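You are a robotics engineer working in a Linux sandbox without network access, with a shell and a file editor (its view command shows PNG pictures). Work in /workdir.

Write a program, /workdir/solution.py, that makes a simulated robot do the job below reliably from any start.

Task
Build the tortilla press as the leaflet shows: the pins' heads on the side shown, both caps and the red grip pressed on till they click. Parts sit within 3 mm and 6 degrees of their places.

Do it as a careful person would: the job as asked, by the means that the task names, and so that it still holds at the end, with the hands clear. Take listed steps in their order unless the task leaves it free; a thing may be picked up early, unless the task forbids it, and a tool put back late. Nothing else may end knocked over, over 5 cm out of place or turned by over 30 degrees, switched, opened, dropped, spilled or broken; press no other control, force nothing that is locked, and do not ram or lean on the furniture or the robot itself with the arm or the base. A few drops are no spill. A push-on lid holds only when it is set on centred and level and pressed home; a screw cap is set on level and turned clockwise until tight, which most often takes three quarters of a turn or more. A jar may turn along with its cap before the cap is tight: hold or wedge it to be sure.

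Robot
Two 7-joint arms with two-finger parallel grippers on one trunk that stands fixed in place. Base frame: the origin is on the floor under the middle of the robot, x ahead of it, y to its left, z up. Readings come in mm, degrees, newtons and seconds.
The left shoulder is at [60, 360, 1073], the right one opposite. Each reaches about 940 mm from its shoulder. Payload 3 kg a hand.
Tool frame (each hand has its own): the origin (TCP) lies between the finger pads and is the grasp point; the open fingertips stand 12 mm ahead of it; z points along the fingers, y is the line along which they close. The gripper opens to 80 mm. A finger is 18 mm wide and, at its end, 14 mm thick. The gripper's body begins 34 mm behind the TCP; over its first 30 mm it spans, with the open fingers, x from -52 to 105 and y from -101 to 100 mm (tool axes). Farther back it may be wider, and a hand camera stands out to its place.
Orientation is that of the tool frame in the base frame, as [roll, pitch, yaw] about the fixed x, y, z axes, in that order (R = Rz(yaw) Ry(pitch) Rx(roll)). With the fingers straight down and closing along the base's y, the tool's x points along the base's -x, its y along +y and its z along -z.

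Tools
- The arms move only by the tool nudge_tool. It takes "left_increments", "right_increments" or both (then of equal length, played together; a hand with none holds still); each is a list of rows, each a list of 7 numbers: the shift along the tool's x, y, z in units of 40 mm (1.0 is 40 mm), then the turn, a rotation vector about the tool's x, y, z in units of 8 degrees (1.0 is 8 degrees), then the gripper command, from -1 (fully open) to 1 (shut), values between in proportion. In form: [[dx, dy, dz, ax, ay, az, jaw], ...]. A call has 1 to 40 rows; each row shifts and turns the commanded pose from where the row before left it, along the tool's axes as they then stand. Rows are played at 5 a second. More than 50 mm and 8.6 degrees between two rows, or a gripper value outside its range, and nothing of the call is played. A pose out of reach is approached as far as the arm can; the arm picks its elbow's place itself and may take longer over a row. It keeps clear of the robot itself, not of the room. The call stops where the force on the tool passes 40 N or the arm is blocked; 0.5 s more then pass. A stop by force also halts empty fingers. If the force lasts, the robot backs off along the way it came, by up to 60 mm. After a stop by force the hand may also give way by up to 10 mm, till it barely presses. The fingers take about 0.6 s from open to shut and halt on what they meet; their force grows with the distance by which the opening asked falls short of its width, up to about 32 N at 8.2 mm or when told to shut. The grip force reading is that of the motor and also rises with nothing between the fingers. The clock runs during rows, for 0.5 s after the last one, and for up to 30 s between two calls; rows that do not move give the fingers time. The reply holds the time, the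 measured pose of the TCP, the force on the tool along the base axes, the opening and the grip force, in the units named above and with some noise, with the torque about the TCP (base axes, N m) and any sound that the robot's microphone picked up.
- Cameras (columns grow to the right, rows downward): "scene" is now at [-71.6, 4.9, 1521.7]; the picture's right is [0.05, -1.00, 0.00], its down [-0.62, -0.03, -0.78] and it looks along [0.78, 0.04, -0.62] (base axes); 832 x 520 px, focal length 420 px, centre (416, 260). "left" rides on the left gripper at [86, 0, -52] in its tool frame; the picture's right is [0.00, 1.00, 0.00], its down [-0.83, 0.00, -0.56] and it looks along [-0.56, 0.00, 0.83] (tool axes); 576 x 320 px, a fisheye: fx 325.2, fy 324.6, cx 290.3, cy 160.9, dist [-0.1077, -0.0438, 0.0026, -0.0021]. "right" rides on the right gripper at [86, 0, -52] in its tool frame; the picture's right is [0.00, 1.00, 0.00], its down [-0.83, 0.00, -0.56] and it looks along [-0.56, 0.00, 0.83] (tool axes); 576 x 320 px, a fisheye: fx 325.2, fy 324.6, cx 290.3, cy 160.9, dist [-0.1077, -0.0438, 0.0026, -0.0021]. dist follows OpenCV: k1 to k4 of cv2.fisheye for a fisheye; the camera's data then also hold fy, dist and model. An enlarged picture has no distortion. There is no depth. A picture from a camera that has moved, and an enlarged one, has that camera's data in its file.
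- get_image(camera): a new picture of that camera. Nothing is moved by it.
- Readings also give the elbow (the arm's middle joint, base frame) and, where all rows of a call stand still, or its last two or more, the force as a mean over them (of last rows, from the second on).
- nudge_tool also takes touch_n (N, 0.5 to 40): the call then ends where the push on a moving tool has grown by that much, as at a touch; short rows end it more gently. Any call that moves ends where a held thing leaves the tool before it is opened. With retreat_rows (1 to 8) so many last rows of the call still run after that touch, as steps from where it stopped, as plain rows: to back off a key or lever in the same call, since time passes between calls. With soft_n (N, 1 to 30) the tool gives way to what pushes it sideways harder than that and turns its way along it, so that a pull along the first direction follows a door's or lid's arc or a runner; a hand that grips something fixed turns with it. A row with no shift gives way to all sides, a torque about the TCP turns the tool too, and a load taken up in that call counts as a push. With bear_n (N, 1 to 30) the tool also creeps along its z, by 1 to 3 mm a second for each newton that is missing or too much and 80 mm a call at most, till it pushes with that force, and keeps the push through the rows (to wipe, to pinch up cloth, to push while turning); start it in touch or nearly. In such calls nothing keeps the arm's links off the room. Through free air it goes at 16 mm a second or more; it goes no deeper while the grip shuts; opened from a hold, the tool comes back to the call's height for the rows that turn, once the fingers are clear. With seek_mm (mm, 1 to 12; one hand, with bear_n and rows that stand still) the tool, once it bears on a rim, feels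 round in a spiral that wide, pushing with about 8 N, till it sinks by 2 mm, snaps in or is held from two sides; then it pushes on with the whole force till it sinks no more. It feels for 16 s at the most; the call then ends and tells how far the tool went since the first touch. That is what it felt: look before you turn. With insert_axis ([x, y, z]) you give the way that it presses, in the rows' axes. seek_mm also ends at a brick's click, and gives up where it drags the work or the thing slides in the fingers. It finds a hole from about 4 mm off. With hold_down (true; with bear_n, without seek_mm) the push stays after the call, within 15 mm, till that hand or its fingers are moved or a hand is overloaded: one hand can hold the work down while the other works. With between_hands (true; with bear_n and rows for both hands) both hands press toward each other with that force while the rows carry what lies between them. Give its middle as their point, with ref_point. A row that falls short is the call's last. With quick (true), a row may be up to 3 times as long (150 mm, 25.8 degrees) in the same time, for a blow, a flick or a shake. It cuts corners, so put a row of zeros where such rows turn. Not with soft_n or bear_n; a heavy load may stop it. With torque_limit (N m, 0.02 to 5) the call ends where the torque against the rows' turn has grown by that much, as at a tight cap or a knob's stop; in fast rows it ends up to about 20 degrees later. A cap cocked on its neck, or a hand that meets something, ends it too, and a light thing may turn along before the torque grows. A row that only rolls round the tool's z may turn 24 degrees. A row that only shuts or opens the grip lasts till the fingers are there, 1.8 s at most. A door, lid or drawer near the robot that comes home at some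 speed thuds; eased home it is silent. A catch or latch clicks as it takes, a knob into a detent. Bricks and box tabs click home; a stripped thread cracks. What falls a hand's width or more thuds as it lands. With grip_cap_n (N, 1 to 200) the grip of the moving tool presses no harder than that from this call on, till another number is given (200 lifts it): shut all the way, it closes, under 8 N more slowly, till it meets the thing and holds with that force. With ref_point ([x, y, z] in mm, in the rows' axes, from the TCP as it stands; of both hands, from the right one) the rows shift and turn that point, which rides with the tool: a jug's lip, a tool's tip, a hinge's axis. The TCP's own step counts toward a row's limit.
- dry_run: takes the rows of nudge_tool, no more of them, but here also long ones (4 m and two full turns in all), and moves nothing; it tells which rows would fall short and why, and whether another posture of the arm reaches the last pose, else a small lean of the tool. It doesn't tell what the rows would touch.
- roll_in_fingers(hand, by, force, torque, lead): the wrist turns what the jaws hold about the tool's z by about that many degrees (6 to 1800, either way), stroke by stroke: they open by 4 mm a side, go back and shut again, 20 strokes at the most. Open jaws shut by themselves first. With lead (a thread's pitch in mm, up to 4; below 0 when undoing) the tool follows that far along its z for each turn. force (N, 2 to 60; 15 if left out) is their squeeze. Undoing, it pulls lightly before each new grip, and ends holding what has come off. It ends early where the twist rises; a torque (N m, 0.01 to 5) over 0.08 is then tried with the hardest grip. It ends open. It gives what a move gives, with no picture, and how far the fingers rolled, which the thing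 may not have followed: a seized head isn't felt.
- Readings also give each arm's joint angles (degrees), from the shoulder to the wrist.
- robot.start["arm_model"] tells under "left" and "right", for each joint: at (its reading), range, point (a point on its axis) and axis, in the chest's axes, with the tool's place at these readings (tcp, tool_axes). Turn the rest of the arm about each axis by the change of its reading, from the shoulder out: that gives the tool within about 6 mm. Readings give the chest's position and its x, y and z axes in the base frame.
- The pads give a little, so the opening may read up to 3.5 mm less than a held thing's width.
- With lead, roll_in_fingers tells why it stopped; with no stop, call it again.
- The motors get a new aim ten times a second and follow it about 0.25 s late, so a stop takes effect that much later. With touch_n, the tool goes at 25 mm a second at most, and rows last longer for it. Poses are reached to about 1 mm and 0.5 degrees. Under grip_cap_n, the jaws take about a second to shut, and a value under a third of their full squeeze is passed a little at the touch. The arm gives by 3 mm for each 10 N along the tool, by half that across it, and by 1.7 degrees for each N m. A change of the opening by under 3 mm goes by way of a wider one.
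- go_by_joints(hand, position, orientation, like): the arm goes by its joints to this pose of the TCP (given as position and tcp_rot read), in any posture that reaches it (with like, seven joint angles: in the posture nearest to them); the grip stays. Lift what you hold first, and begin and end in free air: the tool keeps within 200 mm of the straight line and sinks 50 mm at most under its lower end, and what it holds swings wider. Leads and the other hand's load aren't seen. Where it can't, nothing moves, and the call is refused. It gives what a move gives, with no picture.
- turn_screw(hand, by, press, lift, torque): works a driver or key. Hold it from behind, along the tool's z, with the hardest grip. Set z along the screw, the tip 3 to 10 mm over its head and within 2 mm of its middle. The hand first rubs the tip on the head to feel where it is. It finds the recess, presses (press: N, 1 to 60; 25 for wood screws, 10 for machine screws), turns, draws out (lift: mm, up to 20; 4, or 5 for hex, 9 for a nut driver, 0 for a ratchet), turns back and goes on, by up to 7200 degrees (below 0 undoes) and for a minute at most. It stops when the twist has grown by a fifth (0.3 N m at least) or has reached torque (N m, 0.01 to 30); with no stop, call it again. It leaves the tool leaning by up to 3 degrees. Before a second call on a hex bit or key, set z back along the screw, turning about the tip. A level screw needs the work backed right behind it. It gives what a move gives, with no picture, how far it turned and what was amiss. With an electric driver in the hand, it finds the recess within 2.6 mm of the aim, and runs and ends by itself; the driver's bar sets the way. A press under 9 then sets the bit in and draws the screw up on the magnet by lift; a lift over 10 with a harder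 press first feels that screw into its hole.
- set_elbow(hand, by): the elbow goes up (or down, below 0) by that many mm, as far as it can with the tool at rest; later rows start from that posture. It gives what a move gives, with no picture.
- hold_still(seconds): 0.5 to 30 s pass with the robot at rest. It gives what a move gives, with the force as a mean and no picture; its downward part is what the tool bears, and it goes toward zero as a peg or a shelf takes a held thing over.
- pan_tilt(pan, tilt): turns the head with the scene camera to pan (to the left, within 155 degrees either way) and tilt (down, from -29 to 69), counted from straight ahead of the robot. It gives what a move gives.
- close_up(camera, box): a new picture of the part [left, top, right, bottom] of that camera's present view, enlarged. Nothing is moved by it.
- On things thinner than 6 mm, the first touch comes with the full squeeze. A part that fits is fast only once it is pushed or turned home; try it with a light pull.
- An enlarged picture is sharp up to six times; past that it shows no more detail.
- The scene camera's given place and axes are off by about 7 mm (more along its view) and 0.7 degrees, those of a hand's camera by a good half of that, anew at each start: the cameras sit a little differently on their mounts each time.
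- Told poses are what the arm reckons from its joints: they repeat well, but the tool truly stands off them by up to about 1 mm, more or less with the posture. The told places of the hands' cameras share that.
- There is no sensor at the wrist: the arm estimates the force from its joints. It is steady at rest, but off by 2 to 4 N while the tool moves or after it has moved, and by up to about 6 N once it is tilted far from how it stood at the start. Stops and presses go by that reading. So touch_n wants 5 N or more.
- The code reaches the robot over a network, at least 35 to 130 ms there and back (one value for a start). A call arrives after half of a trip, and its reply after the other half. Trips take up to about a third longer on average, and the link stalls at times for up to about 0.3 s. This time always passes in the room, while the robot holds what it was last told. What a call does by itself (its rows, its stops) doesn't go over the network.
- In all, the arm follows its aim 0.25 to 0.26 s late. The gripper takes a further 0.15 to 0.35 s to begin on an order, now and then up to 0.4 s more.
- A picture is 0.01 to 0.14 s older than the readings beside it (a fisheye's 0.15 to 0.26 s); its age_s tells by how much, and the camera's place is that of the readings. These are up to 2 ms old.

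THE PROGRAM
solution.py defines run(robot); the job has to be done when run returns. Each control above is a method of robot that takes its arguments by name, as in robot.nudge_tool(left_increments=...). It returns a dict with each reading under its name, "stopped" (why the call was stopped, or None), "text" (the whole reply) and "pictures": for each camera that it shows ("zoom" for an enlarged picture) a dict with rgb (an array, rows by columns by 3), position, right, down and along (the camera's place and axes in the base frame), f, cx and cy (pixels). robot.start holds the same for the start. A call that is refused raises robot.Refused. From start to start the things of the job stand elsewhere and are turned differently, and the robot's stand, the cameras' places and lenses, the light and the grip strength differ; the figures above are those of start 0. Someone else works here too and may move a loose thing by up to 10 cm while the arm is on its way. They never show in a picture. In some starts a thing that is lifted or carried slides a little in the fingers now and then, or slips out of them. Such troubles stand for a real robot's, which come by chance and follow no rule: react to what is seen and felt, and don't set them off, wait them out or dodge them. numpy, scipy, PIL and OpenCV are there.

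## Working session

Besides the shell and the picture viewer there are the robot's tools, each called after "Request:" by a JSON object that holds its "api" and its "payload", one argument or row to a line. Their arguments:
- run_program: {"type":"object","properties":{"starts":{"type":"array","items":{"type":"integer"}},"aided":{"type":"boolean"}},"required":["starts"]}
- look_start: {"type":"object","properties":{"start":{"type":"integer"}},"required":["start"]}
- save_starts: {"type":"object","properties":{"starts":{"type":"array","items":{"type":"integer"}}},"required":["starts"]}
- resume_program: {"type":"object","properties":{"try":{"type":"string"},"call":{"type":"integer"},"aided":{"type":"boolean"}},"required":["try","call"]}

Start 0 reads:
t: 0.0
left_position: [571.7, 138.1, 1253.3]
left_tcp_rot: [179.9, 0.0, -180.0]
left_contact_force: [0.0, 0.0, 0.0]
left_moment: [0.0, 0.0, 0.0]
left_gripper_width: 80.0
left_grip_force: 0.1
left_joint angles: [18.7, 0.2, 4.8, 91.4, -0.1, 88.4, 23.5]
left_elbow: [137.1, 327.0, 1389.0]
right_position: [447.4, -304.8, 1252.7]
right_tcp_rot: [-180.0, 0.0, 180.0]
right_contact_force: [0.0, 0.0, 0.0]
right_moment: [0.0, 0.0, 0.0]
right_gripper_width: 80.0
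right_grip_force: 0.0
right_joint angles: [1.4, -29.4, 4.9, 121.0, 2.4, 88.4, 5.7]
right_elbow: [-24.0, -355.0, 1389.1]
chest position: [-0.1, 0.1, 1073.0]
chest axes: [[1.0, 0.0, 0.0], [0.0, 1.0, 0.0], [0.0, 0.0, 1.0]]
head pan, tilt: [3.1, 38.4]
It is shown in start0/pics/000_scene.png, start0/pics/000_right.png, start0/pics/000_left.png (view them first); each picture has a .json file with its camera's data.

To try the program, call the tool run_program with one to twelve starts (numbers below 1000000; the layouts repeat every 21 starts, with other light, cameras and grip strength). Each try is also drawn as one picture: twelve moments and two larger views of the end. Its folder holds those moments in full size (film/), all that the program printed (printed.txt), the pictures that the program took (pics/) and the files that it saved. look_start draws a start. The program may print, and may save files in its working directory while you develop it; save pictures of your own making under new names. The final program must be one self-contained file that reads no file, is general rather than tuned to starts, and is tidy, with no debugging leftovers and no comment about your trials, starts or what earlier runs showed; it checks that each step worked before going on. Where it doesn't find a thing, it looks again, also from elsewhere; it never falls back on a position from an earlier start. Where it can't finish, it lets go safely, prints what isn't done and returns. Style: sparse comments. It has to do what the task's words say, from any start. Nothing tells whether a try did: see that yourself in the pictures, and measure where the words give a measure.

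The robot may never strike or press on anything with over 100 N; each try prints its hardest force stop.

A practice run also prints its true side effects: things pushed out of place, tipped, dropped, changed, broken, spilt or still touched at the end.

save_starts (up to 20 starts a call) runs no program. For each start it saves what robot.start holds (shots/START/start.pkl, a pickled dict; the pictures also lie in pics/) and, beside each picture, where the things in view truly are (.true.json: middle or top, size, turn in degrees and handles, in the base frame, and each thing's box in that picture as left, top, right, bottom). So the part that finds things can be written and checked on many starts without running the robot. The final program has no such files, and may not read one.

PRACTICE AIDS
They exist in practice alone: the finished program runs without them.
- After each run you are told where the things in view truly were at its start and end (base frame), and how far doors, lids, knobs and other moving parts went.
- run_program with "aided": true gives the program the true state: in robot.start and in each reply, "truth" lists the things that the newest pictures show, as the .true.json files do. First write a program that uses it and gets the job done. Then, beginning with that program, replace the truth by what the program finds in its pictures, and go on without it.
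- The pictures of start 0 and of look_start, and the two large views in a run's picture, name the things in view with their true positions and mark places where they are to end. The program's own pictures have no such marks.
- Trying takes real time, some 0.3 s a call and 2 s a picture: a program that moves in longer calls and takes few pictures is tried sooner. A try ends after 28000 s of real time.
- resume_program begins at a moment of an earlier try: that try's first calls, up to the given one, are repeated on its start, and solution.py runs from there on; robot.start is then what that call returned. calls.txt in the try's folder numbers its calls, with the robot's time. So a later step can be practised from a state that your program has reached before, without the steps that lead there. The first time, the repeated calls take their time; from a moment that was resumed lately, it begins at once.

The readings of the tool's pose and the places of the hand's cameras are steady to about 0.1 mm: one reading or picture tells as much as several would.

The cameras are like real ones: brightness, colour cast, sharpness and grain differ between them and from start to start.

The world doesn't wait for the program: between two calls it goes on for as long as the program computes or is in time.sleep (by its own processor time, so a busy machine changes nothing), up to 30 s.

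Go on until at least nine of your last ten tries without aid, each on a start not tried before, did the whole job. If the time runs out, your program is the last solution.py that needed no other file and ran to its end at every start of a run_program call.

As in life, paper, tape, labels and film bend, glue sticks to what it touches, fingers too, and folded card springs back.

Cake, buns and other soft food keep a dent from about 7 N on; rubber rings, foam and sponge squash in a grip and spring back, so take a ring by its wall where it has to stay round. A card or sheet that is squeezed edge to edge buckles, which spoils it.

```bash
cd /workdir; ls -laR . | head -50; for f in start0/pics/*.json; do echo $f; cat $f; echo; done; nproc; free -g; python3 -c "import cv2, scipy, numpy, sys; print(cv2.__version__, scipy.__version__, numpy.__version__, sys.version)"; pip list 2>/dev/null
```

```text
.:
total 16
drwxr-xr-x  4 agent agent 4096 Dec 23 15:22 .
drwxr-xr-x 22 root  root  4096 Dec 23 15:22 ..
drwxr-xr-x  2 agent agent 4096 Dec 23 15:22 pics
drwxr-xr-x  3 agent agent 4096 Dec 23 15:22 start0

./pics:
total 8
drwxr-xr-x 2 agent agent 4096 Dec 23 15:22 .
drwxr-xr-x 4 agent agent 4096 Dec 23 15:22 ..

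./start0:
total 12
drwxr-xr-x 3 agent agent 4096 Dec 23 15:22 .
drwxr-xr-x 4 agent agent 4096 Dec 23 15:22 ..
drwxr-xr-x 2 agent agent 4096 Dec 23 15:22 pics

./start0/pics:
total 1200
drwxr-xr-x 2 agent agent   4096 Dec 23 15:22 .
drwxr-xr-x 3 agent agent   4096 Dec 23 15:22 ..
-rw-r--r-- 1 agent agent    271 Jan  1  1970 000_left.json
-rw-r--r-- 1 agent agent 233884 Jan  1  1970 000_left.png
-rw-r--r-- 1 agent agent    270 Jan  1  1970 000_right.json
-rw-r--r-- 1 agent agent 274110 Jan  1  1970 000_right.png
-rw-r--r-- 1 agent agent    194 Jan  1  1970 000_scene.json
-rw-r--r-- 1 agent agent 692910 Jan  1  1970 000_scene.png
start0/pics/000_left.json
{"position": [485.5, 138.1, 1304.7], "right": [-0.0024, 1.0, 0.0003], "down": [0.8269, 0.0018, 0.5624], "along": [0.5624, 0.0017, -0.8269], "f": 325.2, "cx": 290.3, "cy": 160.9, "fy": 324.6, "dist": [-0.1077, -0.0438, 0.0026, -0.0021], "model": "fisheye", "age_s": 0.185}
start0/pics/000_right.json
{"position": [361.7, -304.3, 1304.2], "right": [-0.0012, 1.0, -0.0001], "down": [0.827, 0.001, 0.5622], "along": [0.5622, 0.0006, -0.827], "f": 325.2, "cx": 290.3, "cy": 160.9, "fy": 324.6, "dist": [-0.1077, -0.0438, 0.0026, -0.0021], "model": "fisheye", "age_s": 0.187}
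start0/pics/000_scene.json
{"position": [-71.6, 4.9, 1521.7], "right": [0.0537, -0.9986, 0.0], "down": [-0.6196, -0.0333, -0.7842], "along": [0.7831, 0.0421, -0.6205], "f": 419.8, "cx": 416.0, "cy": 260.0, "age_s": 0.111}
2
               total        used        free      shared  buff/cache   available
Mem:               3           0           3           0           0           3
Swap:              0           0           0
4.12.0 1.16.1 2.3.5 3.13.15 (main, Aug  5 2026, 12:25:43) [GCC 15.3.0]
```

View /workdir/start0/pics/000_scene.png

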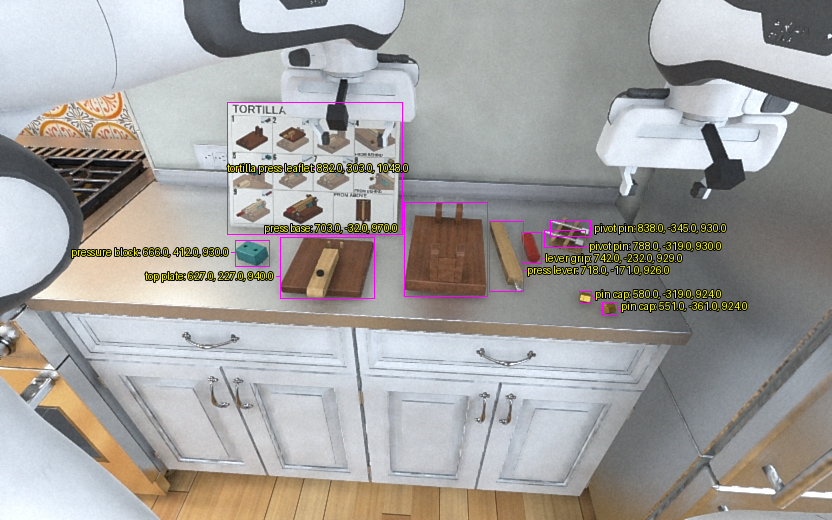

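View /workdir/start0/pics/000_right.png

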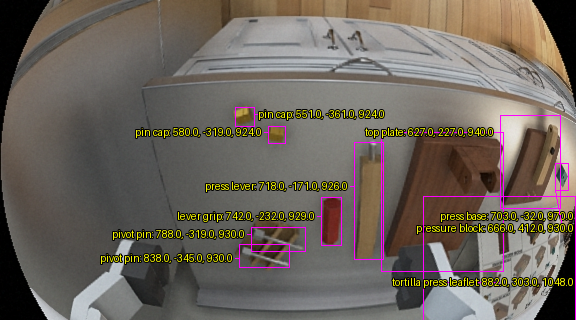

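View /workdir/start0/pics/000_left.png

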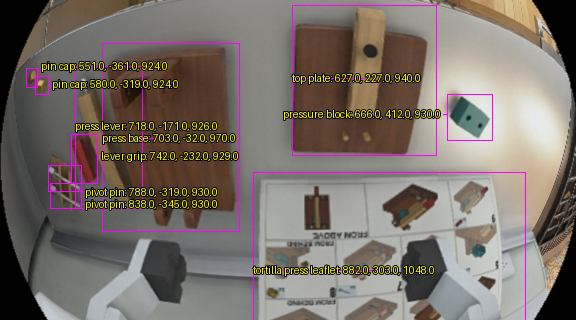

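Request:
{"api": "save_starts", "payload": {
  "starts": [0,1,2,3,4,5,6,7,8,9,10,11,12,13,14,15,16,17,18,19]
}}

```text
shots/0: start.pkl, pics/000_scene.true.json, pics/000_right.true.json, pics/000_left.true.json
shots/1: start.pkl, pics/000_scene.true.json, pics/000_right.true.json, pics/000_left.true.json
shots/2: start.pkl, pics/000_scene.true.json, pics/000_right.true.json, pics/000_left.true.json
shots/3: start.pkl, pics/000_scene.true.json, pics/000_right.true.json, pics/000_left.true.json
shots/4: start.pkl, pics/000_scene.true.json, pics/000_right.true.json, pics/000_left.true.json
shots/5: start.pkl, pics/000_scene.true.json, pics/000_right.true.json, pics/000_left.true.json
shots/6: start.pkl, pics/000_scene.true.json, pics/000_right.true.json, pics/000_left.true.json
shots/7: start.pkl, pics/000_scene.true.json, pics/000_right.true.json, pics/000_left.true.json
shots/8: start.pkl, pics/000_scene.true.json, pics/000_right.true.json, pics/000_left.true.json
shots/9: start.pkl, pics/000_scene.true.json, pics/000_right.true.json, pics/000_left.true.json
shots/10: start.pkl, pics/000_scene.true.json, pics/000_right.true.json, pics/000_left.true.json
shots/11: start.pkl, pics/000_scene.true.json, pics/000_right.true.json, pics/000_left.true.json
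shots/12: start.pkl, pics/000_scene.true.json, pics/000_right.true.json, pics/000_left.true.json
shots/13: start.pkl, pics/000_scene.true.json, pics/000_right.true.json, pics/000_left.true.json
shots/14: start.pkl, pics/000_scene.true.json, pics/000_right.true.json, pics/000_left.true.json
shots/15: start.pkl, pics/000_scene.true.json, pics/000_right.true.json, pics/000_left.true.json
shots/16: start.pkl, pics/000_scene.true.json, pics/000_right.true.json, pics/000_left.true.json
shots/17: start.pkl, pics/000_scene.true.json, pics/000_right.true.json, pics/000_left.true.json
shots/18: start.pkl, pics/000_scene.true.json, pics/000_right.true.json, pics/000_left.true.json
shots/19: start.pkl, pics/000_scene.true.json, pics/000_right.true.json, pics/000_left.true.json
```

Request:
{"api": "look_start", "payload": {
  "start": 1
}}

```text
t: 0.0
left_position: [555.6, 72.1, 1266.9]
left_tcp_rot: [-180.0, 0.1, 180.0]
left_contact_force: [0.0, 0.0, 0.0]
left_moment: [0.0, 0.0, 0.0]
left_gripper_width: 80.0
left_grip_force: 0.1
left_joint angles: [22.4, 3.8, 8.2, 85.0, -0.6, 91.2, 30.6]
left_elbow: [150.0, 310.1, 1383.2]
right_position: [517.5, -371.0, 1257.5]
right_tcp_rot: [-180.0, 0.0, -180.0]
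right_contact_force: [0.0, 0.0, 0.0]
right_moment: [0.0, 0.0, 0.0]
right_gripper_width: 80.0
right_grip_force: 0.0
right_joint angles: [2.2, -17.7, -3.0, 110.3, -0.9, 87.4, -0.6]
right_elbow: [42.1, -365.1, 1399.0]
chest position: [0.0, -0.1, 1073.1]
chest axes: [[1.0, 0.0, 0.0], [0.0, 1.0, 0.0], [0.0, 0.0, 1.0]]
head pan, tilt: [-0.8, 38.1]
pictures: runs/002_start1/pics/000_scene.png, runs/002_start1/pics/000_right.png, runs/002_start1/pics/000_left.png
```

```bash
cd /workdir; ls -R shots/0 runs; python3 -m json.tool --compact shots/0/pics/000_scene.true.json; python3 -c "
import pickle
d=pickle.load(open('shots/0/start.pkl','rb'))
for k,v in d.items():
    if k=='pictures':
        for c,p in v.items(): print(c,{a:(b if a!='rgb' else b.shape) for a,b in p.items()})
    else: print(k,repr(v))
"; pip list 2>/dev/null | head -50; which gcc g++ cc
```

```text
runs:
002_start1

runs/002_start1:
pics

runs/002_start1/pics:
000_left.json
000_left.png
000_right.json
000_right.png
000_scene.json
000_scene.png

shots/0:
pics
start.pkl

shots/0/pics:
000_left.json
000_left.png
000_left.true.json
000_right.json
000_right.png
000_right.true.json
000_scene.json
000_scene.png
000_scene.true.json
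{"time_s":0.0,"things":[{"name":"press base","centre":[703.0,-32.0,970.0],"size":[252.0,170.0,110.0],"yaw":178.0,"tilt":0,"foot_top_z":[915.0,1025.0],"box":[404,202,487,296]},{"name":"top plate","centre":[627.0,227.0,940.0],"size":[208.0,170.0,50.0],"yaw":-2.0,"tilt":0,"foot_top_z":[915.0,965.0],"box":[280,237,374,298]},{"name":"pressure block","centre":[666.0,412.0,930.0],"size":[40.0,56.0,30.0],"yaw":157.0,"tilt":0,"foot_top_z":[915.0,945.0],"box":[235,240,269,266]},{"name":"press lever","centre":[718.0,-171.0,926.0],"size":[22.0,32.0,254.0],"yaw":-174.0,"tilt":90,"foot_top_z":[915.0,937.0],"box":[489,221,523,291]},{"name":"pivot pin","centre":[788.0,-319.0,930.0],"size":[19.0,22.0,97.0],"yaw":62.0,"tilt":90,"foot_top_z":[920.0,939.0],"box":[544,230,585,247]},{"name":"pivot pin","centre":[838.0,-345.0,930.0],"size":[19.0,22.0,97.0],"yaw":62.0,"tilt":90,"foot_top_z":[920.0,939.0],"box":[550,220,590,236]},{"name":"lever grip","centre":[742.0,-232.0,929.0],"size":[28.0,28.0,85.0],"yaw":-178.0,"tilt":90,"foot_top_z":[915.0,943.0],"box":[521,232,541,263]},{"name":"pin cap","centre":[580.0,-319.0,924.0],"size":[19.0,22.0,20.0],"yaw":-16.0,"tilt":90,"foot_top_z":[915.0,934.0],"box":[579,291,591,303]},{"name":"pin cap","centre":[551.0,-361.0,924.0],"size":[19.0,22.0,20.0],"yaw":18.0,"tilt":90,"foot_top_z":[915.0,934.0],"box":[602,302,617,314]},{"name":"tortilla press leaflet","centre":[882.0,303.0,1048.0],"size":[420.0,193.0,265.0],"yaw":-90.0,"tilt":0,"foot_top_z":[915.0,1180.0],"box":[227,102,402,234]}]}
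stopped None
text 't: 0.0\nleft_position: [571.7, 138.1, 1253.3]\nleft_tcp_rot: [179.9, 0.0, -180.0]\nleft_contact_force: [0.0, 0.0, 0.0]\nleft_moment: [0.0, 0.0, 0.0]\nleft_gripper_width: 80.0\nleft_grip_force: 0.1\nleft_joint angles: [18.7, 0.2, 4.8, 91.4, -0.1, 88.4, 23.5]\nleft_elbow: [137.1, 327.0, 1389.0]\nright_position: [447.4, -304.8, 1252.7]\nright_tcp_rot: [-180.0, 0.0, 180.0]\nright_contact_force: [0.0, 0.0, 0.0]\nright_moment: [0.0, 0.0, 0.0]\nright_gripper_width: 80.0\nright_grip_force: 0.0\nright_joint angles: [1.4, -29.4, 4.9, 121.0, 2.4, 88.4, 5.7]\nright_elbow: [-24.0, -355.0, 1389.1]\nchest position: [-0.1, 0.1, 1073.0]\nchest axes: [[1.0, 0.0, 0.0], [0.0, 1.0, 0.0], [0.0, 0.0, 1.0]]\nhead pan, tilt: [3.1, 38.4]'
t 0.0
left_position [571.7, 138.1, 1253.3]
left_tcp_rot [179.9, 0.0, -180.0]
left_contact_force [0.0, 0.0, 0.0]
left_moment [0.0, 0.0, 0.0]
left_gripper_width 80.0
left_grip_force 0.1
left_joint angles [18.7, 0.2, 4.8, 91.4, -0.1, 88.4, 23.5]
left_elbow [137.1, 327.0, 1389.0]
right_position [447.4, -304.8, 1252.7]
right_tcp_rot [-180.0, 0.0, 180.0]
right_contact_force [0.0, 0.0, 0.0]
right_moment [0.0, 0.0, 0.0]
right_gripper_width 80.0
right_grip_force 0.0
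right_joint angles [1.4, -29.4, 4.9, 121.0, 2.4, 88.4, 5.7]
right_elbow [-24.0, -355.0, 1389.1]
chest position [-0.1, 0.1, 1073.0]
chest axes [[1.0, 0.0, 0.0], [0.0, 1.0, 0.0], [0.0, 0.0, 1.0]]
head pan, tilt [3.1, 38.4]
scene {'position': array([ -71.6,    4.9, 1521.7]), 'right': array([ 0.0537, -0.9986,  0.    ]), 'down': array([-0.6196, -0.0333, -0.7842]), 'along': array([ 0.7831,  0.0421, -0.6205]), 'f': 419.8, 'cx': 416.0, 'cy': 260.0, 'age_s': 0.111, 'rgb': (520, 832, 3)}
right {'position': array([ 361.7, -304.3, 1304.2]), 'right': array([-1.2e-03,  1.0e+00, -1.0e-04]), 'down': array([0.827 , 0.001 , 0.5622]), 'along': array([ 5.622e-01,  6.000e-04, -8.270e-01]), 'f': 325.2, 'cx': 290.3, 'cy': 160.9, 'fy': 324.6, 'dist': array([-0.1077, -0.0438,  0.0026, -0.0021]), 'model': 'fisheye', 'age_s': 0.187, 'rgb': (320, 576, 3)}
left {'position': array([ 485.5,  138.1, 1304.7]), 'right': array([-2.4e-03,  1.0e+00,  3.0e-04]), 'down': array([0.8269, 0.0018, 0.5624]), 'along': array([ 0.5624,  0.0017, -0.8269]), 'f': 325.2, 'cx': 290.3, 'cy': 160.9, 'fy': 324.6, 'dist': array([-0.1077, -0.0438,  0.0026, -0.0021]), 'model': 'fisheye', 'age_s': 0.185, 'rgb': (320, 576, 3)}
arm_model {'left': {'at': [18.7, 0.21, 4.77, 91.41, -0.06, 88.41, 23.51], 'range': [[-164.0, 164.0], [-99.0, 99.0], [-164.0, 164.0], [6.0, 174.0], [-164.0, 164.0], [-33.0, 179.0], [-209.0, 119.0]], 'point': [[60.0, 360.0, 0.0], [60.0, 360.0, 0.0], [61.1, 359.6, 316.0], [136.8, 326.8, 315.7], [491.0, 173.0, 387.3], [491.0, 173.0, 387.3], [571.7, 138.0, 280.2]], 'axis': [[0.0, 0.0, -1.0], [0.3206, 0.9472, 0.0], [-0.0035, 0.0012, -1.0], [0.3983, 0.9172, -0.0003], [-0.9169, 0.3982, 0.0283], [0.3984, 0.9172, 0.0007], [0.0003, -0.0009, 1.0]], 'slides': [False, False, False, False, False, False, False], 'tcp': [571.7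, 138.1, 180.2], 'tool_axes': [[-1.0, -0.0005, 0.0003], [-0.0005, 1.0, 0.0009], [-0.0003, 0.0009, -1.0]]}, 'right': {'at': [1.44, -29.43, 4.92, 120.97, 2.45, 88.4, 5.71], 'range': [[-164.0, 164.0], [-99.0, 99.0], [-164.0, 164.0], [6.0, 174.0], [-164.0, 164.0], [-33.0, 179.0], [-209.0, 119.0]], 'point': [[60.0, -360.0, 0.0], [60.0, -360.0, 0.0], [-95.2, -363.9, 275.2], [-23.8, -355.0, 315.6], [360.1, -313.5, 387.1], [360.1, -313.5, 387.1], [447.7, -304.8, 280.0]], 'axis': [[0.0, 0.0, 1.0], [-0.0251, 0.9997, 0.0], [-0.4912, -0.0124, 0.871], [-0.0997, 0.9941, -0.0421], [0.9947, 0.0986, -0.0285], [-0.0986, 0.9951, 0.0006], [-0.0005, 0.0005, -1.0]], 'slides': [False, False, False, False, False, False, False], 'tcp': [447.6, -304.7, 180.0], 'tool_axes': [[-1.0, 0.0008, 0.0005], [0.0008, 1.0, 0.0005], [-0.0005, 0.0005, -1.0]]}}which: no gcc in (/usr/local/sbin:/usr/local/bin:/usr/sbin:/usr/bin:/sbin:/bin)
which: no g++ in (/usr/local/sbin:/usr/local/bin:/usr/sbin:/usr/bin:/sbin:/bin)
which: no cc in (/usr/local/sbin:/usr/local/bin:/usr/sbin:/usr/bin:/sbin:/bin)
```

View /workdir/runs/002_start1/pics/000_scene.png

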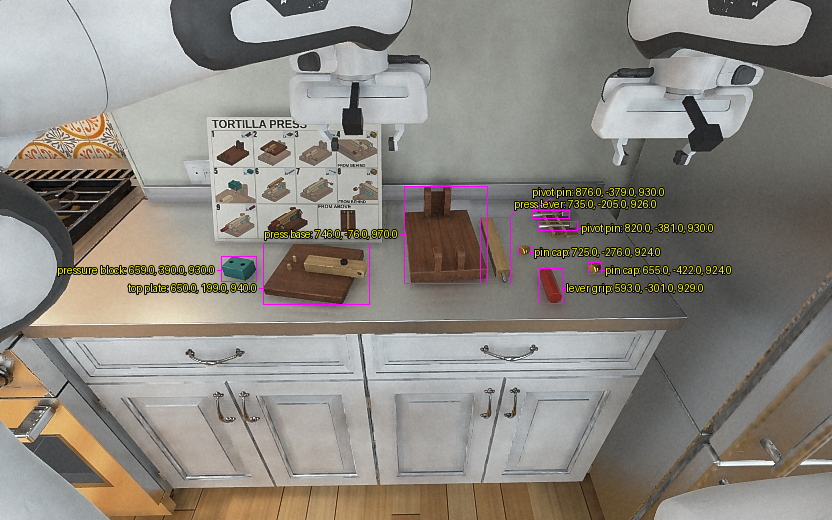

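```bash
cd /workdir; cat > mont.py <<'E'
from PIL import Image
import json
ims=[]
for s in range(20):
    im=Image.open(f'shots/{s}/pics/000_scene.png').crop((116,90,716,350))
    ims.append(im)
for k in range(2):
    M=Image.new('RGB',(1200,260*5))
    for i,im in enumerate(ims[k*10:k*10+10]): M.paste(im,((i%2)*600,(i//2)*260))
    M.save(f'pics/mont{k}.png')
for s in range(20):
    T={}
    for c in ['scene','left','right']:
        for t in json.load(open(f'shots/{s}/pics/000_{c}.true.json'))['things']:
            T[(t['name'],tuple(t['centre']))]=t
    print(s,' | '.join(f"{t['name'].split()[-1]} {t['centre'][0]:.0f},{t['centre'][1]:.0f},{t['centre'][2]:.0f} y{t['yaw']:.0f} t{t['tilt']}" for t in T.values()))
E
python3 mont.py
```

```text
0 base 703,-32,970 y178 t0 | plate 627,227,940 y-2 t0 | block 666,412,930 y157 t0 | lever 718,-171,926 y-174 t90 | pin 788,-319,930 y62 t90 | pin 838,-345,930 y62 t90 | grip 742,-232,929 y-178 t90 | cap 580,-319,924 y-16 t90 | cap 551,-361,924 y18 t90 | leaflet 882,303,1048 y-90 t0
1 base 746,-76,970 y4 t0 | plate 650,199,940 y79 t0 | block 659,390,930 y-19 t0 | lever 735,-205,926 y-179 t90 | pin 820,-381,930 y93 t90 | pin 876,-379,930 y93 t90 | grip 593,-301,929 y179 t90 | cap 725,-276,924 y31 t90 | cap 655,-422,924 y27 t90
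2 base 725,70,970 y173 t0 | plate 674,335,940 y-94 t0 | block 544,447,930 y-178 t0 | lever 727,-71,926 y180 t90 | pin 838,-155,930 y83 t90 | pin 893,-162,930 y83 t90 | grip 710,-132,929 y-164 t90 | cap 684,-242,924 y-15 t90 | cap 535,-163,924 y-6 t90 | rest 864,-172,923 y-97 t0 | leaflet 879,410,1048 y-90 t0
3 base 797,83,970 y2 t0 | plate 619,351,940 y76 t0 | block 634,540,930 y178 t0 | lever 726,-62,926 y171 t90 | pin 833,-253,930 y114 t90 | pin 884,-231,930 y114 t90 | grip 751,-163,929 y175 t90 | cap 609,-130,924 y4 t90 | cap 623,-309,924 y-26 t90 | leaflet 846,453,1048 y-90 t0
4 base 829,72,970 y-3 t0 | plate 694,302,940 y-82 t0 | block 630,529,930 y-74 t0 | lever 770,-76,926 y177 t90 | pin 760,-205,930 y101 t90 | pin 815,-194,930 y101 t90 | grip 649,-138,929 y-174 t90 | cap 628,-231,924 y0 t90 | cap 626,-295,924 y-34 t90 | rest 790,-213,923 y-79 t0
5 base 752,78,970 y1 t0 | plate 645,376,940 y-92 t0 | block 645,601,930 y-135 t0 | lever 754,-52,926 y179 t90 | pin 811,-146,930 y50 t90 | pin 854,-182,930 y50 t90 | grip 584,-158,929 y171 t90 | cap 540,-86,924 y-16 t90 | cap 609,-309,924 y-29 t90 | leaflet 861,392,1048 y-89 t0 | rest 824,-174,923 y-130 t0
6 base 750,-76,970 y172 t0 | plate 652,139,940 y-176 t0 | block 588,373,930 y-147 t0 | lever 709,-210,926 y-180 t90 | pin 778,-322,930 y123 t90 | pin 825,-292,930 y123 t90 | grip 626,-275,929 y-171 t90 | cap 637,-330,924 y17 t90 | cap 639,-389,924 y-29 t90 | leaflet 879,260,1048 y-90 t0 | rest 809,-318,923 y-57 t0
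7 base 796,15,970 y-1 t0 | plate 657,247,940 y104 t0 | block 595,437,930 y-129 t0 | lever 791,-124,926 y-174 t90 | pin 783,-258,930 y78 t90 | pin 838,-269,930 y78 t90 | grip 582,-146,929 y180 t90 | cap 657,-294,924 y26 t90 | cap 561,-354,924 y10 t90 | leaflet 879,360,1048 y-90 t0
8 base 766,23,970 y171 t0 | plate 696,296,940 y-99 t0 | block 624,499,930 y-60 t0 | lever 759,-110,926 y-180 t90 | pin 751,-293,930 y58 t90 | pin 798,-322,930 y58 t90 | grip 784,-199,929 y171 t90 | cap 608,-186,924 y5 t90 | cap 675,-217,924 y-21 t90 | rest 767,-319,923 y-122 t0
9 base 781,39,970 y-175 t0 | plate 641,262,940 y178 t0 | block 600,415,930 y62 t0 | lever 736,-105,926 y175 t90 | pin 733,-290,930 y69 t90 | pin 785,-310,930 y69 t90 | grip 725,-195,929 y156 t90 | cap 619,-220,924 y-1 t90 | cap 570,-316,924 y-30 t90 | rest 754,-312,923 y-111 t0
10 base 760,12,970 y-1 t0 | plate 642,262,940 y11 t0 | block 595,560,930 y10 t0 | lever 738,-133,926 y179 t90 | pin 734,-286,930 y52 t90 | pin 778,-320,930 y52 t90 | grip 586,-199,929 y-167 t90 | cap 622,-255,924 y-34 t90 | cap 561,-321,924 y13 t90 | rest 748,-314,923 y-128 t0 | leaflet 879,360,1048 y-90 t0
11 base 698,74,970 y170 t0 | plate 657,393,940 y76 t0 | block 676,585,930 y-136 t0 | lever 709,-60,926 y180 t90 | pin 835,-153,930 y116 t90 | pin 885,-128,930 y116 t90 | grip 706,-154,929 y-153 t90 | cap 754,-224,924 y19 t90 | cap 657,-281,924 y33 t90 | rest 866,-153,923 y-64 t0
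12 base 756,135,970 y-7 t0 | plate 650,454,940 y-98 t0 | block 614,660,930 y48 t0 | lever 740,-16,926 y172 t90 | pin 855,-113,930 y80 t90 | pin 910,-123,930 y80 t90 | grip 645,-93,929 y-165 t90 | cap 724,-218,924 y32 t90 | cap 679,-285,924 y-20 t90 | leaflet 876,466,1048 y-88 t0 | rest 881,-132,923 y-100 t0
13 base 822,-22,970 y-6 t0 | plate 765,238,940 y-96 t0 | block 740,470,930 y-12 t0 | lever 798,-172,926 y177 t90 | pin 783,-332,930 y104 t90 | pin 837,-318,930 y104 t90 | grip 690,-240,929 y-166 t90 | cap 647,-299,924 y-22 t90 | cap 691,-409,924 y10 t90 | rest 813,-338,923 y-76 t0 | leaflet 979,310,1048 y-90 t0
14 base 775,21,970 y178 t0 | plate 605,257,940 y99 t0 | block 669,453,930 y-158 t0 | lever 797,-135,926 y179 t90 | pin 745,-284,930 y52 t90 | pin 789,-318,930 y52 t90 | grip 572,-123,929 y-179 t90 | cap 637,-165,924 y14 t90 | cap 631,-339,924 y37 t90 | rest 758,-312,923 y-128 t0
15 base 755,22,970 y5 t0 | plate 644,267,940 y-69 t0 | block 664,503,930 y-172 t0 | lever 759,-127,926 y179 t90 | pin 720,-308,930 y102 t90 | pin 774,-296,930 y102 t90 | grip 617,-197,929 y165 t90 | cap 621,-260,924 y-35 t90 | cap 573,-279,924 y-6 t90 | rest 750,-315,923 y-78 t0 | leaflet 885,365,1048 y-89 t0
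16 base 841,-30,970 y2 t0 | plate 616,301,940 y-50 t0 | block 554,101,930 y-108 t0 | lever 769,-169,926 y178 t90 | pin 790,-333,930 y92 t90 | pin 846,-331,930 y92 t90 | grip 708,-234,929 y-167 t90 | cap 585,-290,924 y-28 t90 | cap 635,-345,924 y16 t90
17 base 811,135,970 y-2 t0 | plate 616,406,940 y-79 t0 | block 708,676,930 y-100 t0 | lever 775,-26,926 y176 t90 | pin 803,-201,930 y94 t90 | pin 859,-197,930 y94 t90 | grip 738,-112,929 y166 t90 | cap 589,-54,924 y-25 t90 | cap 606,-107,924 y18 t90 | rest 832,-212,923 y-86 t0
18 base 808,-21,970 y-6 t0 | plate 650,270,940 y169 t0 | block 704,480,930 y-26 t0 | lever 728,-166,926 y177 t90 | pin 719,-369,930 y127 t90 | pin 763,-335,930 y127 t90 | grip 595,-254,929 y-178 t90 | cap 611,-298,924 y-18 t90 | cap 629,-417,924 y-10 t90 | leaflet 879,310,1048 y-90 t0 | rest 749,-363,923 y-53 t0
19 base 768,24,970 y3 t0 | plate 643,291,940 y-89 t0 | block 641,530,930 y-176 t0 | lever 714,-117,926 y175 t90 | pin 830,-298,930 y98 t90 | pin 885,-290,930 y98 t90 | grip 707,-221,929 y155 t90 | cap 542,-250,924 y34 t90 | cap 619,-281,924 y-12 t90 | rest 860,-308,923 y-82 t0
```

View /workdir/pics/mont0.png

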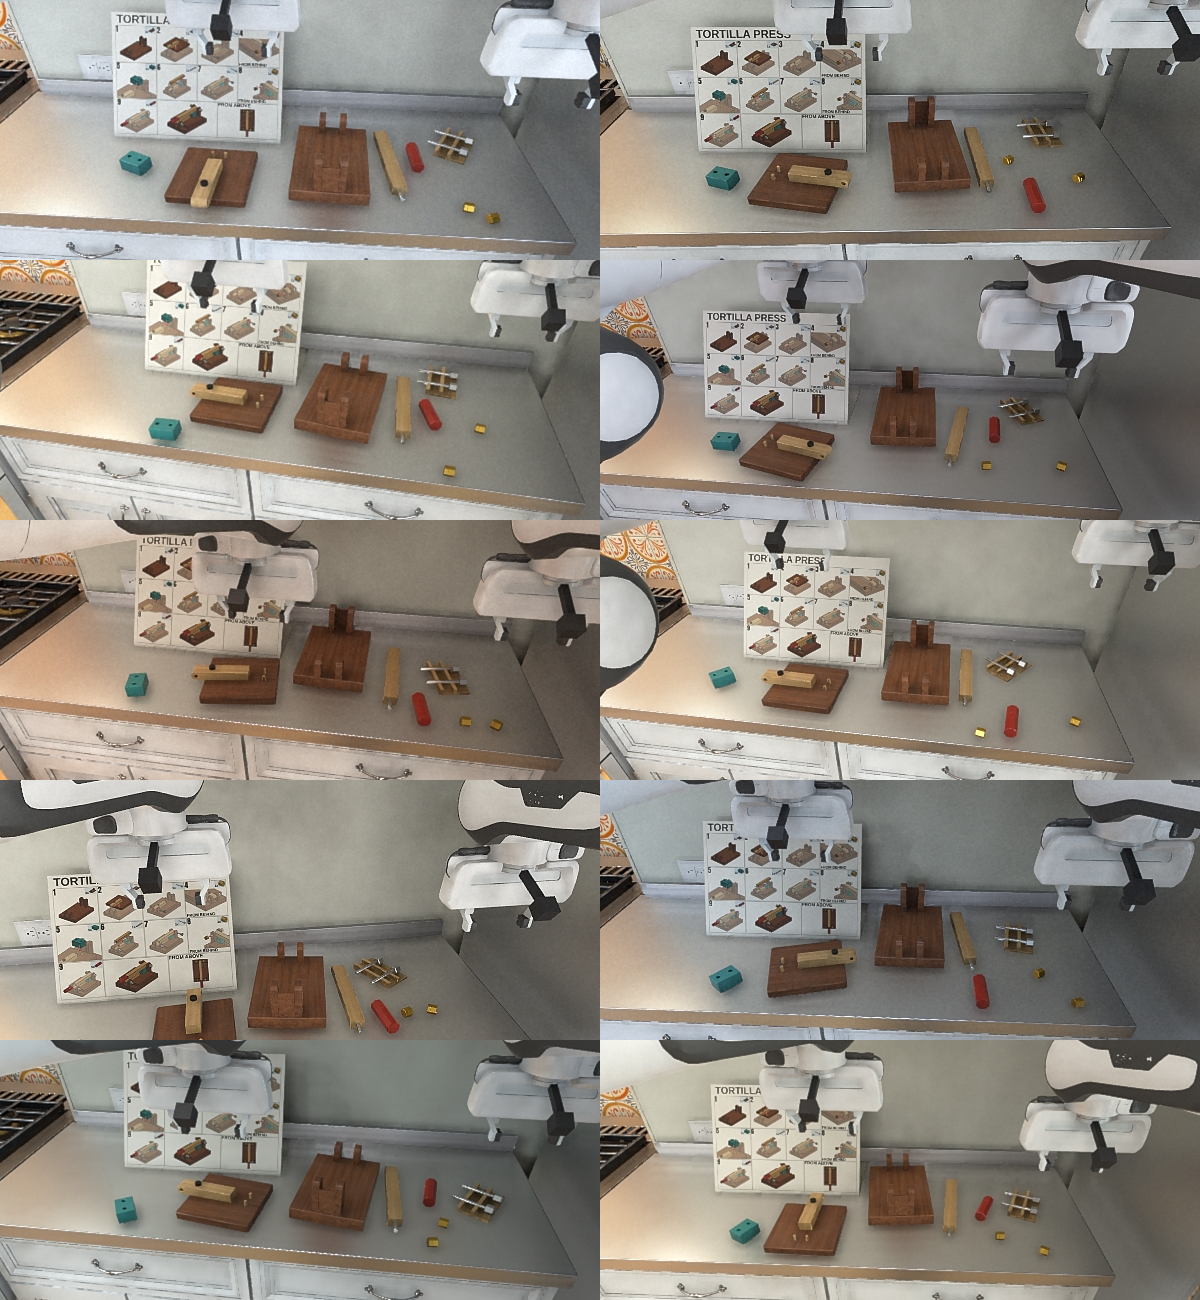

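View /workdir/pics/mont1.png

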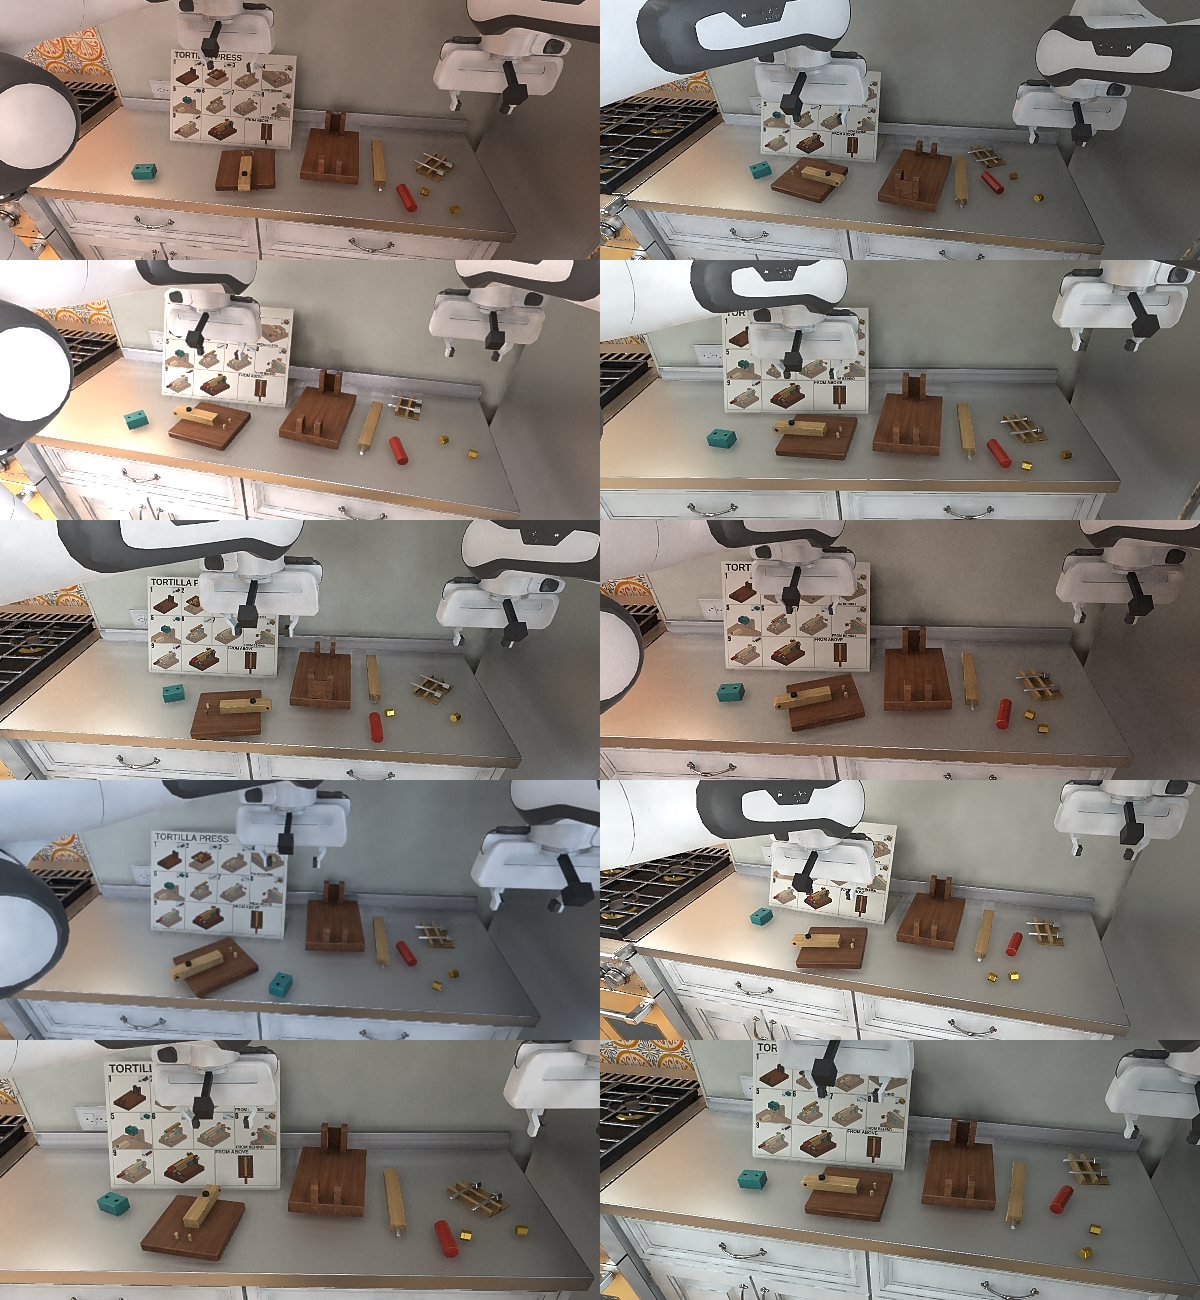

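```bash
cd /workdir; cat > lib0.py <<'E'
import numpy as np, cv2, pickle
from scipy.spatial.transform import Rotation as Rot
def rpy(a): return Rot.from_euler('xyz',a,degrees=True).as_matrix()
def rows_to(p0,R0,p1,R1,jaw,step=45,astep=8):
    rv=Rot.from_matrix(R0.T@R1).as_rotvec(degrees=True)
    n=int(max(1,np.ceil(np.linalg.norm(p1-p0)/step),np.ceil(np.linalg.norm(rv)/astep)))
    rows=[];R=R0
    for i in range(n):
        d=R.T@(p1-p0)/n
        rows.append([*(d/40),*(rv/n/8),jaw]); R=R@Rot.from_rotvec(rv/n,degrees=True).as_matrix()
    return [[float(x) for x in r] for r in rows]
def pose(r,h): return np.array(r[h+'_position']),rpy(r[h+'_tcp_rot'])
def proj(c,P):
    d=np.asarray(P,float)-c['position']; x=d@c['right'];y=d@c['down'];z=d@c['along']
    return np.stack([c['cx']+c['f']*x/z,c['cy']+c['f']*y/z],-1)
E
cat lib0.py > solution.py; cat >> solution.py <<'E'
def run(robot):
    r=robot.start
    p,R=pose(r,'left')
    r=robot.nudge_tool(left_increments=rows_to(p,R,np.array([350,600,1250.]),R,-1))
    print(r['text'], r.keys(), r['pictures'].keys())
    r=robot.get_image(camera='scene')
    print(r['text'])
    c=r['pictures']['scene']
    L=[t for t in r['truth'] if 'leaflet' in t['name']] if isinstance(r['truth'],list) else [t for t in r['truth']['things'] if 'leaflet' in t['name']]
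    print(r['truth'])
    b=L[0]['box']
    r=robot.close_up(camera='scene',box=b)
    print(r['text'], {k:(v if k!='rgb' else v.shape) for k,v in r['pictures']['zoom'].items()})
    l,t,rr,bb=b; mx=(l+rr)//2; my=(t+bb)//2
    for bx in ([l,t,mx+10,my+10],[mx-10,t,rr,my+10],[l,my-10,mx+10,bb],[mx-10,my-10,rr,bb]):
        r=robot.close_up(camera='scene',box=bx)
        print(r['text'], {k:(v if k!='rgb' else v.shape) for k,v in r['pictures']['zoom'].items()})
E
```

```text
(no output)
```

Request:
{"api": "run_program", "payload": {
  "starts": [0,1],
  "aided": true
}}

```text
start 0: the program crashed; ended at 3 s after 2 calls; force stops 0; side effects: none; picture: runs/003_start0/film.png
truly, at the start (base frame, mm): press base middle [703.0, -32.0, 970.0], turned 178.0 degrees; top plate middle [627.0, 227.0, 940.0], turned -2.0 degrees; pressure block middle [666.0, 412.0, 930.0], turned 157.0 degrees; press lever middle [718.0, -171.0, 926.0], turned -174.0 degrees; pivot pin middle [788.0, -319.0, 930.0], turned 62.0 degrees; pivot pin middle [838.0, -345.0, 930.0], turned 62.0 degrees; lever grip middle [742.0, -232.0, 929.0], turned -178.0 degrees; pin cap middle [580.0, -319.0, 924.0], turned -16.0 degrees; pin cap middle [551.0, -361.0, 924.0], turned 18.0 degrees; tortilla press leaflet middle [882.0, 303.0, 1048.0], turned -90.0 degrees
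truly, at the end (base frame, mm): press base middle [703.0, -32.0, 970.0], turned 178.0 degrees; top plate middle [627.0, 227.0, 940.0], turned -2.0 degrees; pressure block middle [666.0, 412.0, 930.0], turned 157.0 degrees; press lever middle [718.0, -171.0, 926.0], turned -174.0 degrees; pivot pin middle [788.0, -319.0, 930.0], turned 62.0 degrees; pivot pin middle [838.0, -345.0, 930.0], turned 62.0 degrees; lever grip middle [742.0, -232.0, 929.0], turned -178.0 degrees; pin cap middle [580.0, -319.0, 924.0], turned -16.0 degrees; pin cap middle [551.0, -361.0, 924.0], turned 18.0 degrees

right_moment: [-0.12, 0.08, 0.07]
right_gripper_width: 80.0
right_grip_force: 0.2
right_joint angles: [1.4, -29.4, 4.9, 121.0, 2.5, 88.4, 5.7]
right_elbow: [-24.0, -355.0, 1389.1]
left joints allow a turn about the tool's z of: [240.0, -160.0]
chest position: [0.0, -0.0, 1073.0]
chest axes: [[1.0, 0.0001, -0.0001], [-0.0001, 1.0, 0.0001], [0.0001, -0.0001, 1.0]]
head pan, tilt: [3.1, 38.4] dict_keys(['stopped', 'text', 't', 'left_position', 'left_tcp_rot', 'left_contact_force', 'left_moment', 'left_gripper_width', 'left_grip_force', 'left_joint angles', 'left_elbow', 'right_position', 'right_tcp_rot', 'right_contact_force', 'right_moment', 'right_gripper_width', 'right_grip_force', 'right_joint angles', 'right_elbow', "left joints allow a turn about the tool's z of", 'chest position', 'chest axes', 'head pan, tilt', 'truth', 'pictures']) dict_keys([])
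taken
[{'name': 'press base', 'centre': [703.0, -32.0, 970.0], 'size': [252.0, 170.0, 110.0], 'yaw': 178.0, 'tilt': 0, 'foot_top_z': [915.0, 1025.0]}, {'name': 'top plate', 'centre': [627.0, 227.0, 940.0], 'size': [208.0, 170.0, 50.0], 'yaw': -2.0, 'tilt': 0, 'foot_top_z': [915.0, 965.0]}, {'name': 'pressure block', 'centre': [666.0, 412.0, 930.0], 'size': [40.0, 56.0, 30.0], 'yaw': 157.0, 'tilt': 0, 'foot_top_z': [915.0, 945.0]}, {'name': 'press lever', 'centre': [718.0, -171.0, 926.0], 'size': [22.0, 32.0, 254.0], 'yaw': -174.0, 'tilt': 90, 'foot_top_z': [915.0, 937.0]}, {'name': 'pivot pin', 'centre': [788.0, -319.0, 930.0], 'size': [19.0, 22.0, 97.0], 'yaw': 62.0, 'tilt': 90, 'foot_top_z': [920.0, 939.0]}, {'name': 'pivot pin', 'centre': [838.0, -345.0, 930.0], 'size': [19.0, 22.0, 97.0], 'yaw': 62.0, 'tilt': 90, 'foot_top_z': [920.0, 939.0]}, {'name': 'lever grip', 'centre': [742.0, -232.0, 929.0], 'size': [28.0, 28.0, 85.0], 'yaw': -178.0, 'tilt': 90, 'foot_top_z': [915.0, 943.0]}, {'name': 'pin cap', 'centre': [580.0, -319.0, 924.0], 'size': [19.0, 22.0, 20.0], 'yaw': -16.0, 'tilt': 90, 'foot_top_z': [915.0, 934.0]}, {'name': 'pin cap', 'centre': [551.0, -361.0, 924.0], 'size': [19.0, 22.0, 20.0], 'yaw': 18.0, 'tilt': 90, 'foot_top_z': [915.0, 934.0]}]
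Traceback (most recent call last):
  File "solution.py", line 26, in run
    b=L[0]['box']
      ~^^^
IndexError: list index out of range

start 1: the program crashed; ended at 4 s after 2 calls; force stops 0; side effects: none; picture: runs/003_start1/film.png
truly, at the start (base frame, mm): press base middle [746.0, -76.0, 970.0], turned 4.0 degrees; top plate middle [650.0, 199.0, 940.0], turned 79.0 degrees; pressure block middle [659.0, 390.0, 930.0], turned -19.0 degrees; press lever middle [735.0, -205.0, 926.0], turned -179.0 degrees; pivot pin middle [820.0, -381.0, 930.0], turned 93.0 degrees; pivot pin middle [876.0, -379.0, 930.0], turned 93.0 degrees; lever grip middle [593.0, -301.0, 929.0], turned 179.0 degrees; pin cap middle [725.0, -276.0, 924.0], turned 31.0 degrees; pin cap middle [655.0, -422.0, 924.0], turned 27.0 degrees
truly, at the end (base frame, mm): press base middle [746.0, -76.0, 970.0], turned 4.0 degrees; top plate middle [650.0, 199.0, 940.0], turned 79.0 degrees; pressure block middle [659.0, 390.0, 930.0], turned -19.0 degrees; press lever middle [735.0, -205.0, 926.0], turned -179.0 degrees; pivot pin middle [820.0, -381.0, 930.0], turned 93.0 degrees; pivot pin middle [876.0, -379.0, 930.0], turned 93.0 degrees; lever grip middle [593.0, -301.0, 929.0], turned 179.0 degrees; pin cap middle [725.0, -276.0, 924.0], turned 31.0 degrees; pin cap middle [655.0, -422.0, 924.0], turned 27.0 degrees
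2, 0.7]
right_moment: [-0.04, 0.05, 0.21]
right_gripper_width: 80.0
right_grip_force: 0.0
right_joint angles: [2.2, -17.7, -3.0, 110.3, -0.9, 87.4, -0.6]
right_elbow: [42.1, -365.1, 1399.0]
left joints allow a turn about the tool's z of: [240.0, -160.0]
chest position: [-0.1, -0.0, 1073.1]
chest axes: [[1.0, 0.0, 0.0001], [0.0, 1.0, -0.0001], [-0.0001, 0.0001, 1.0]]
head pan, tilt: [-0.8, 38.1] dict_keys(['stopped', 'text', 't', 'left_position', 'left_tcp_rot', 'left_contact_force', 'left_moment', 'left_gripper_width', 'left_grip_force', 'left_joint angles', 'left_elbow', 'right_position', 'right_tcp_rot', 'right_contact_force', 'right_moment', 'right_gripper_width', 'right_grip_force', 'right_joint angles', 'right_elbow', "left joints allow a turn about the tool's z of", 'chest position', 'chest axes', 'head pan, tilt', 'truth', 'pictures']) dict_keys([])
taken
[{'name': 'press base', 'centre': [746.0, -76.0, 970.0], 'size': [252.0, 170.0, 110.0], 'yaw': 4.0, 'tilt': 0, 'foot_top_z': [915.0, 1025.0]}, {'name': 'top plate', 'centre': [650.0, 199.0, 940.0], 'size': [208.0, 170.0, 50.0], 'yaw': 79.0, 'tilt': 0, 'foot_top_z': [915.0, 965.0]}, {'name': 'pressure block', 'centre': [659.0, 390.0, 930.0], 'size': [40.0, 56.0, 30.0], 'yaw': -19.0, 'tilt': 0, 'foot_top_z': [915.0, 945.0]}, {'name': 'press lever', 'centre': [735.0, -205.0, 926.0], 'size': [22.0, 32.0, 254.0], 'yaw': -179.0, 'tilt': 90, 'foot_top_z': [915.0, 937.0]}, {'name': 'pivot pin', 'centre': [820.0, -381.0, 930.0], 'size': [19.0, 22.0, 97.0], 'yaw': 93.0, 'tilt': 90, 'foot_top_z': [920.0, 939.0]}, {'name': 'pivot pin', 'centre': [876.0, -379.0, 930.0], 'size': [19.0, 22.0, 97.0], 'yaw': 93.0, 'tilt': 90, 'foot_top_z': [920.0, 939.0]}, {'name': 'lever grip', 'centre': [593.0, -301.0, 929.0], 'size': [28.0, 28.0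, 85.0], 'yaw': 179.0, 'tilt': 90, 'foot_top_z': [915.0, 943.0]}, {'name': 'pin cap', 'centre': [725.0, -276.0, 924.0], 'size': [19.0, 22.0, 20.0], 'yaw': 31.0, 'tilt': 90, 'foot_top_z': [915.0, 934.0]}, {'name': 'pin cap', 'centre': [655.0, -422.0, 924.0], 'size': [19.0, 22.0, 20.0], 'yaw': 27.0, 'tilt': 90, 'foot_top_z': [915.0, 934.0]}]
Traceback (most recent call last):
  File "solution.py", line 26, in run
    b=L[0]['box']
      ~^^^
IndexError: list index out of range
```

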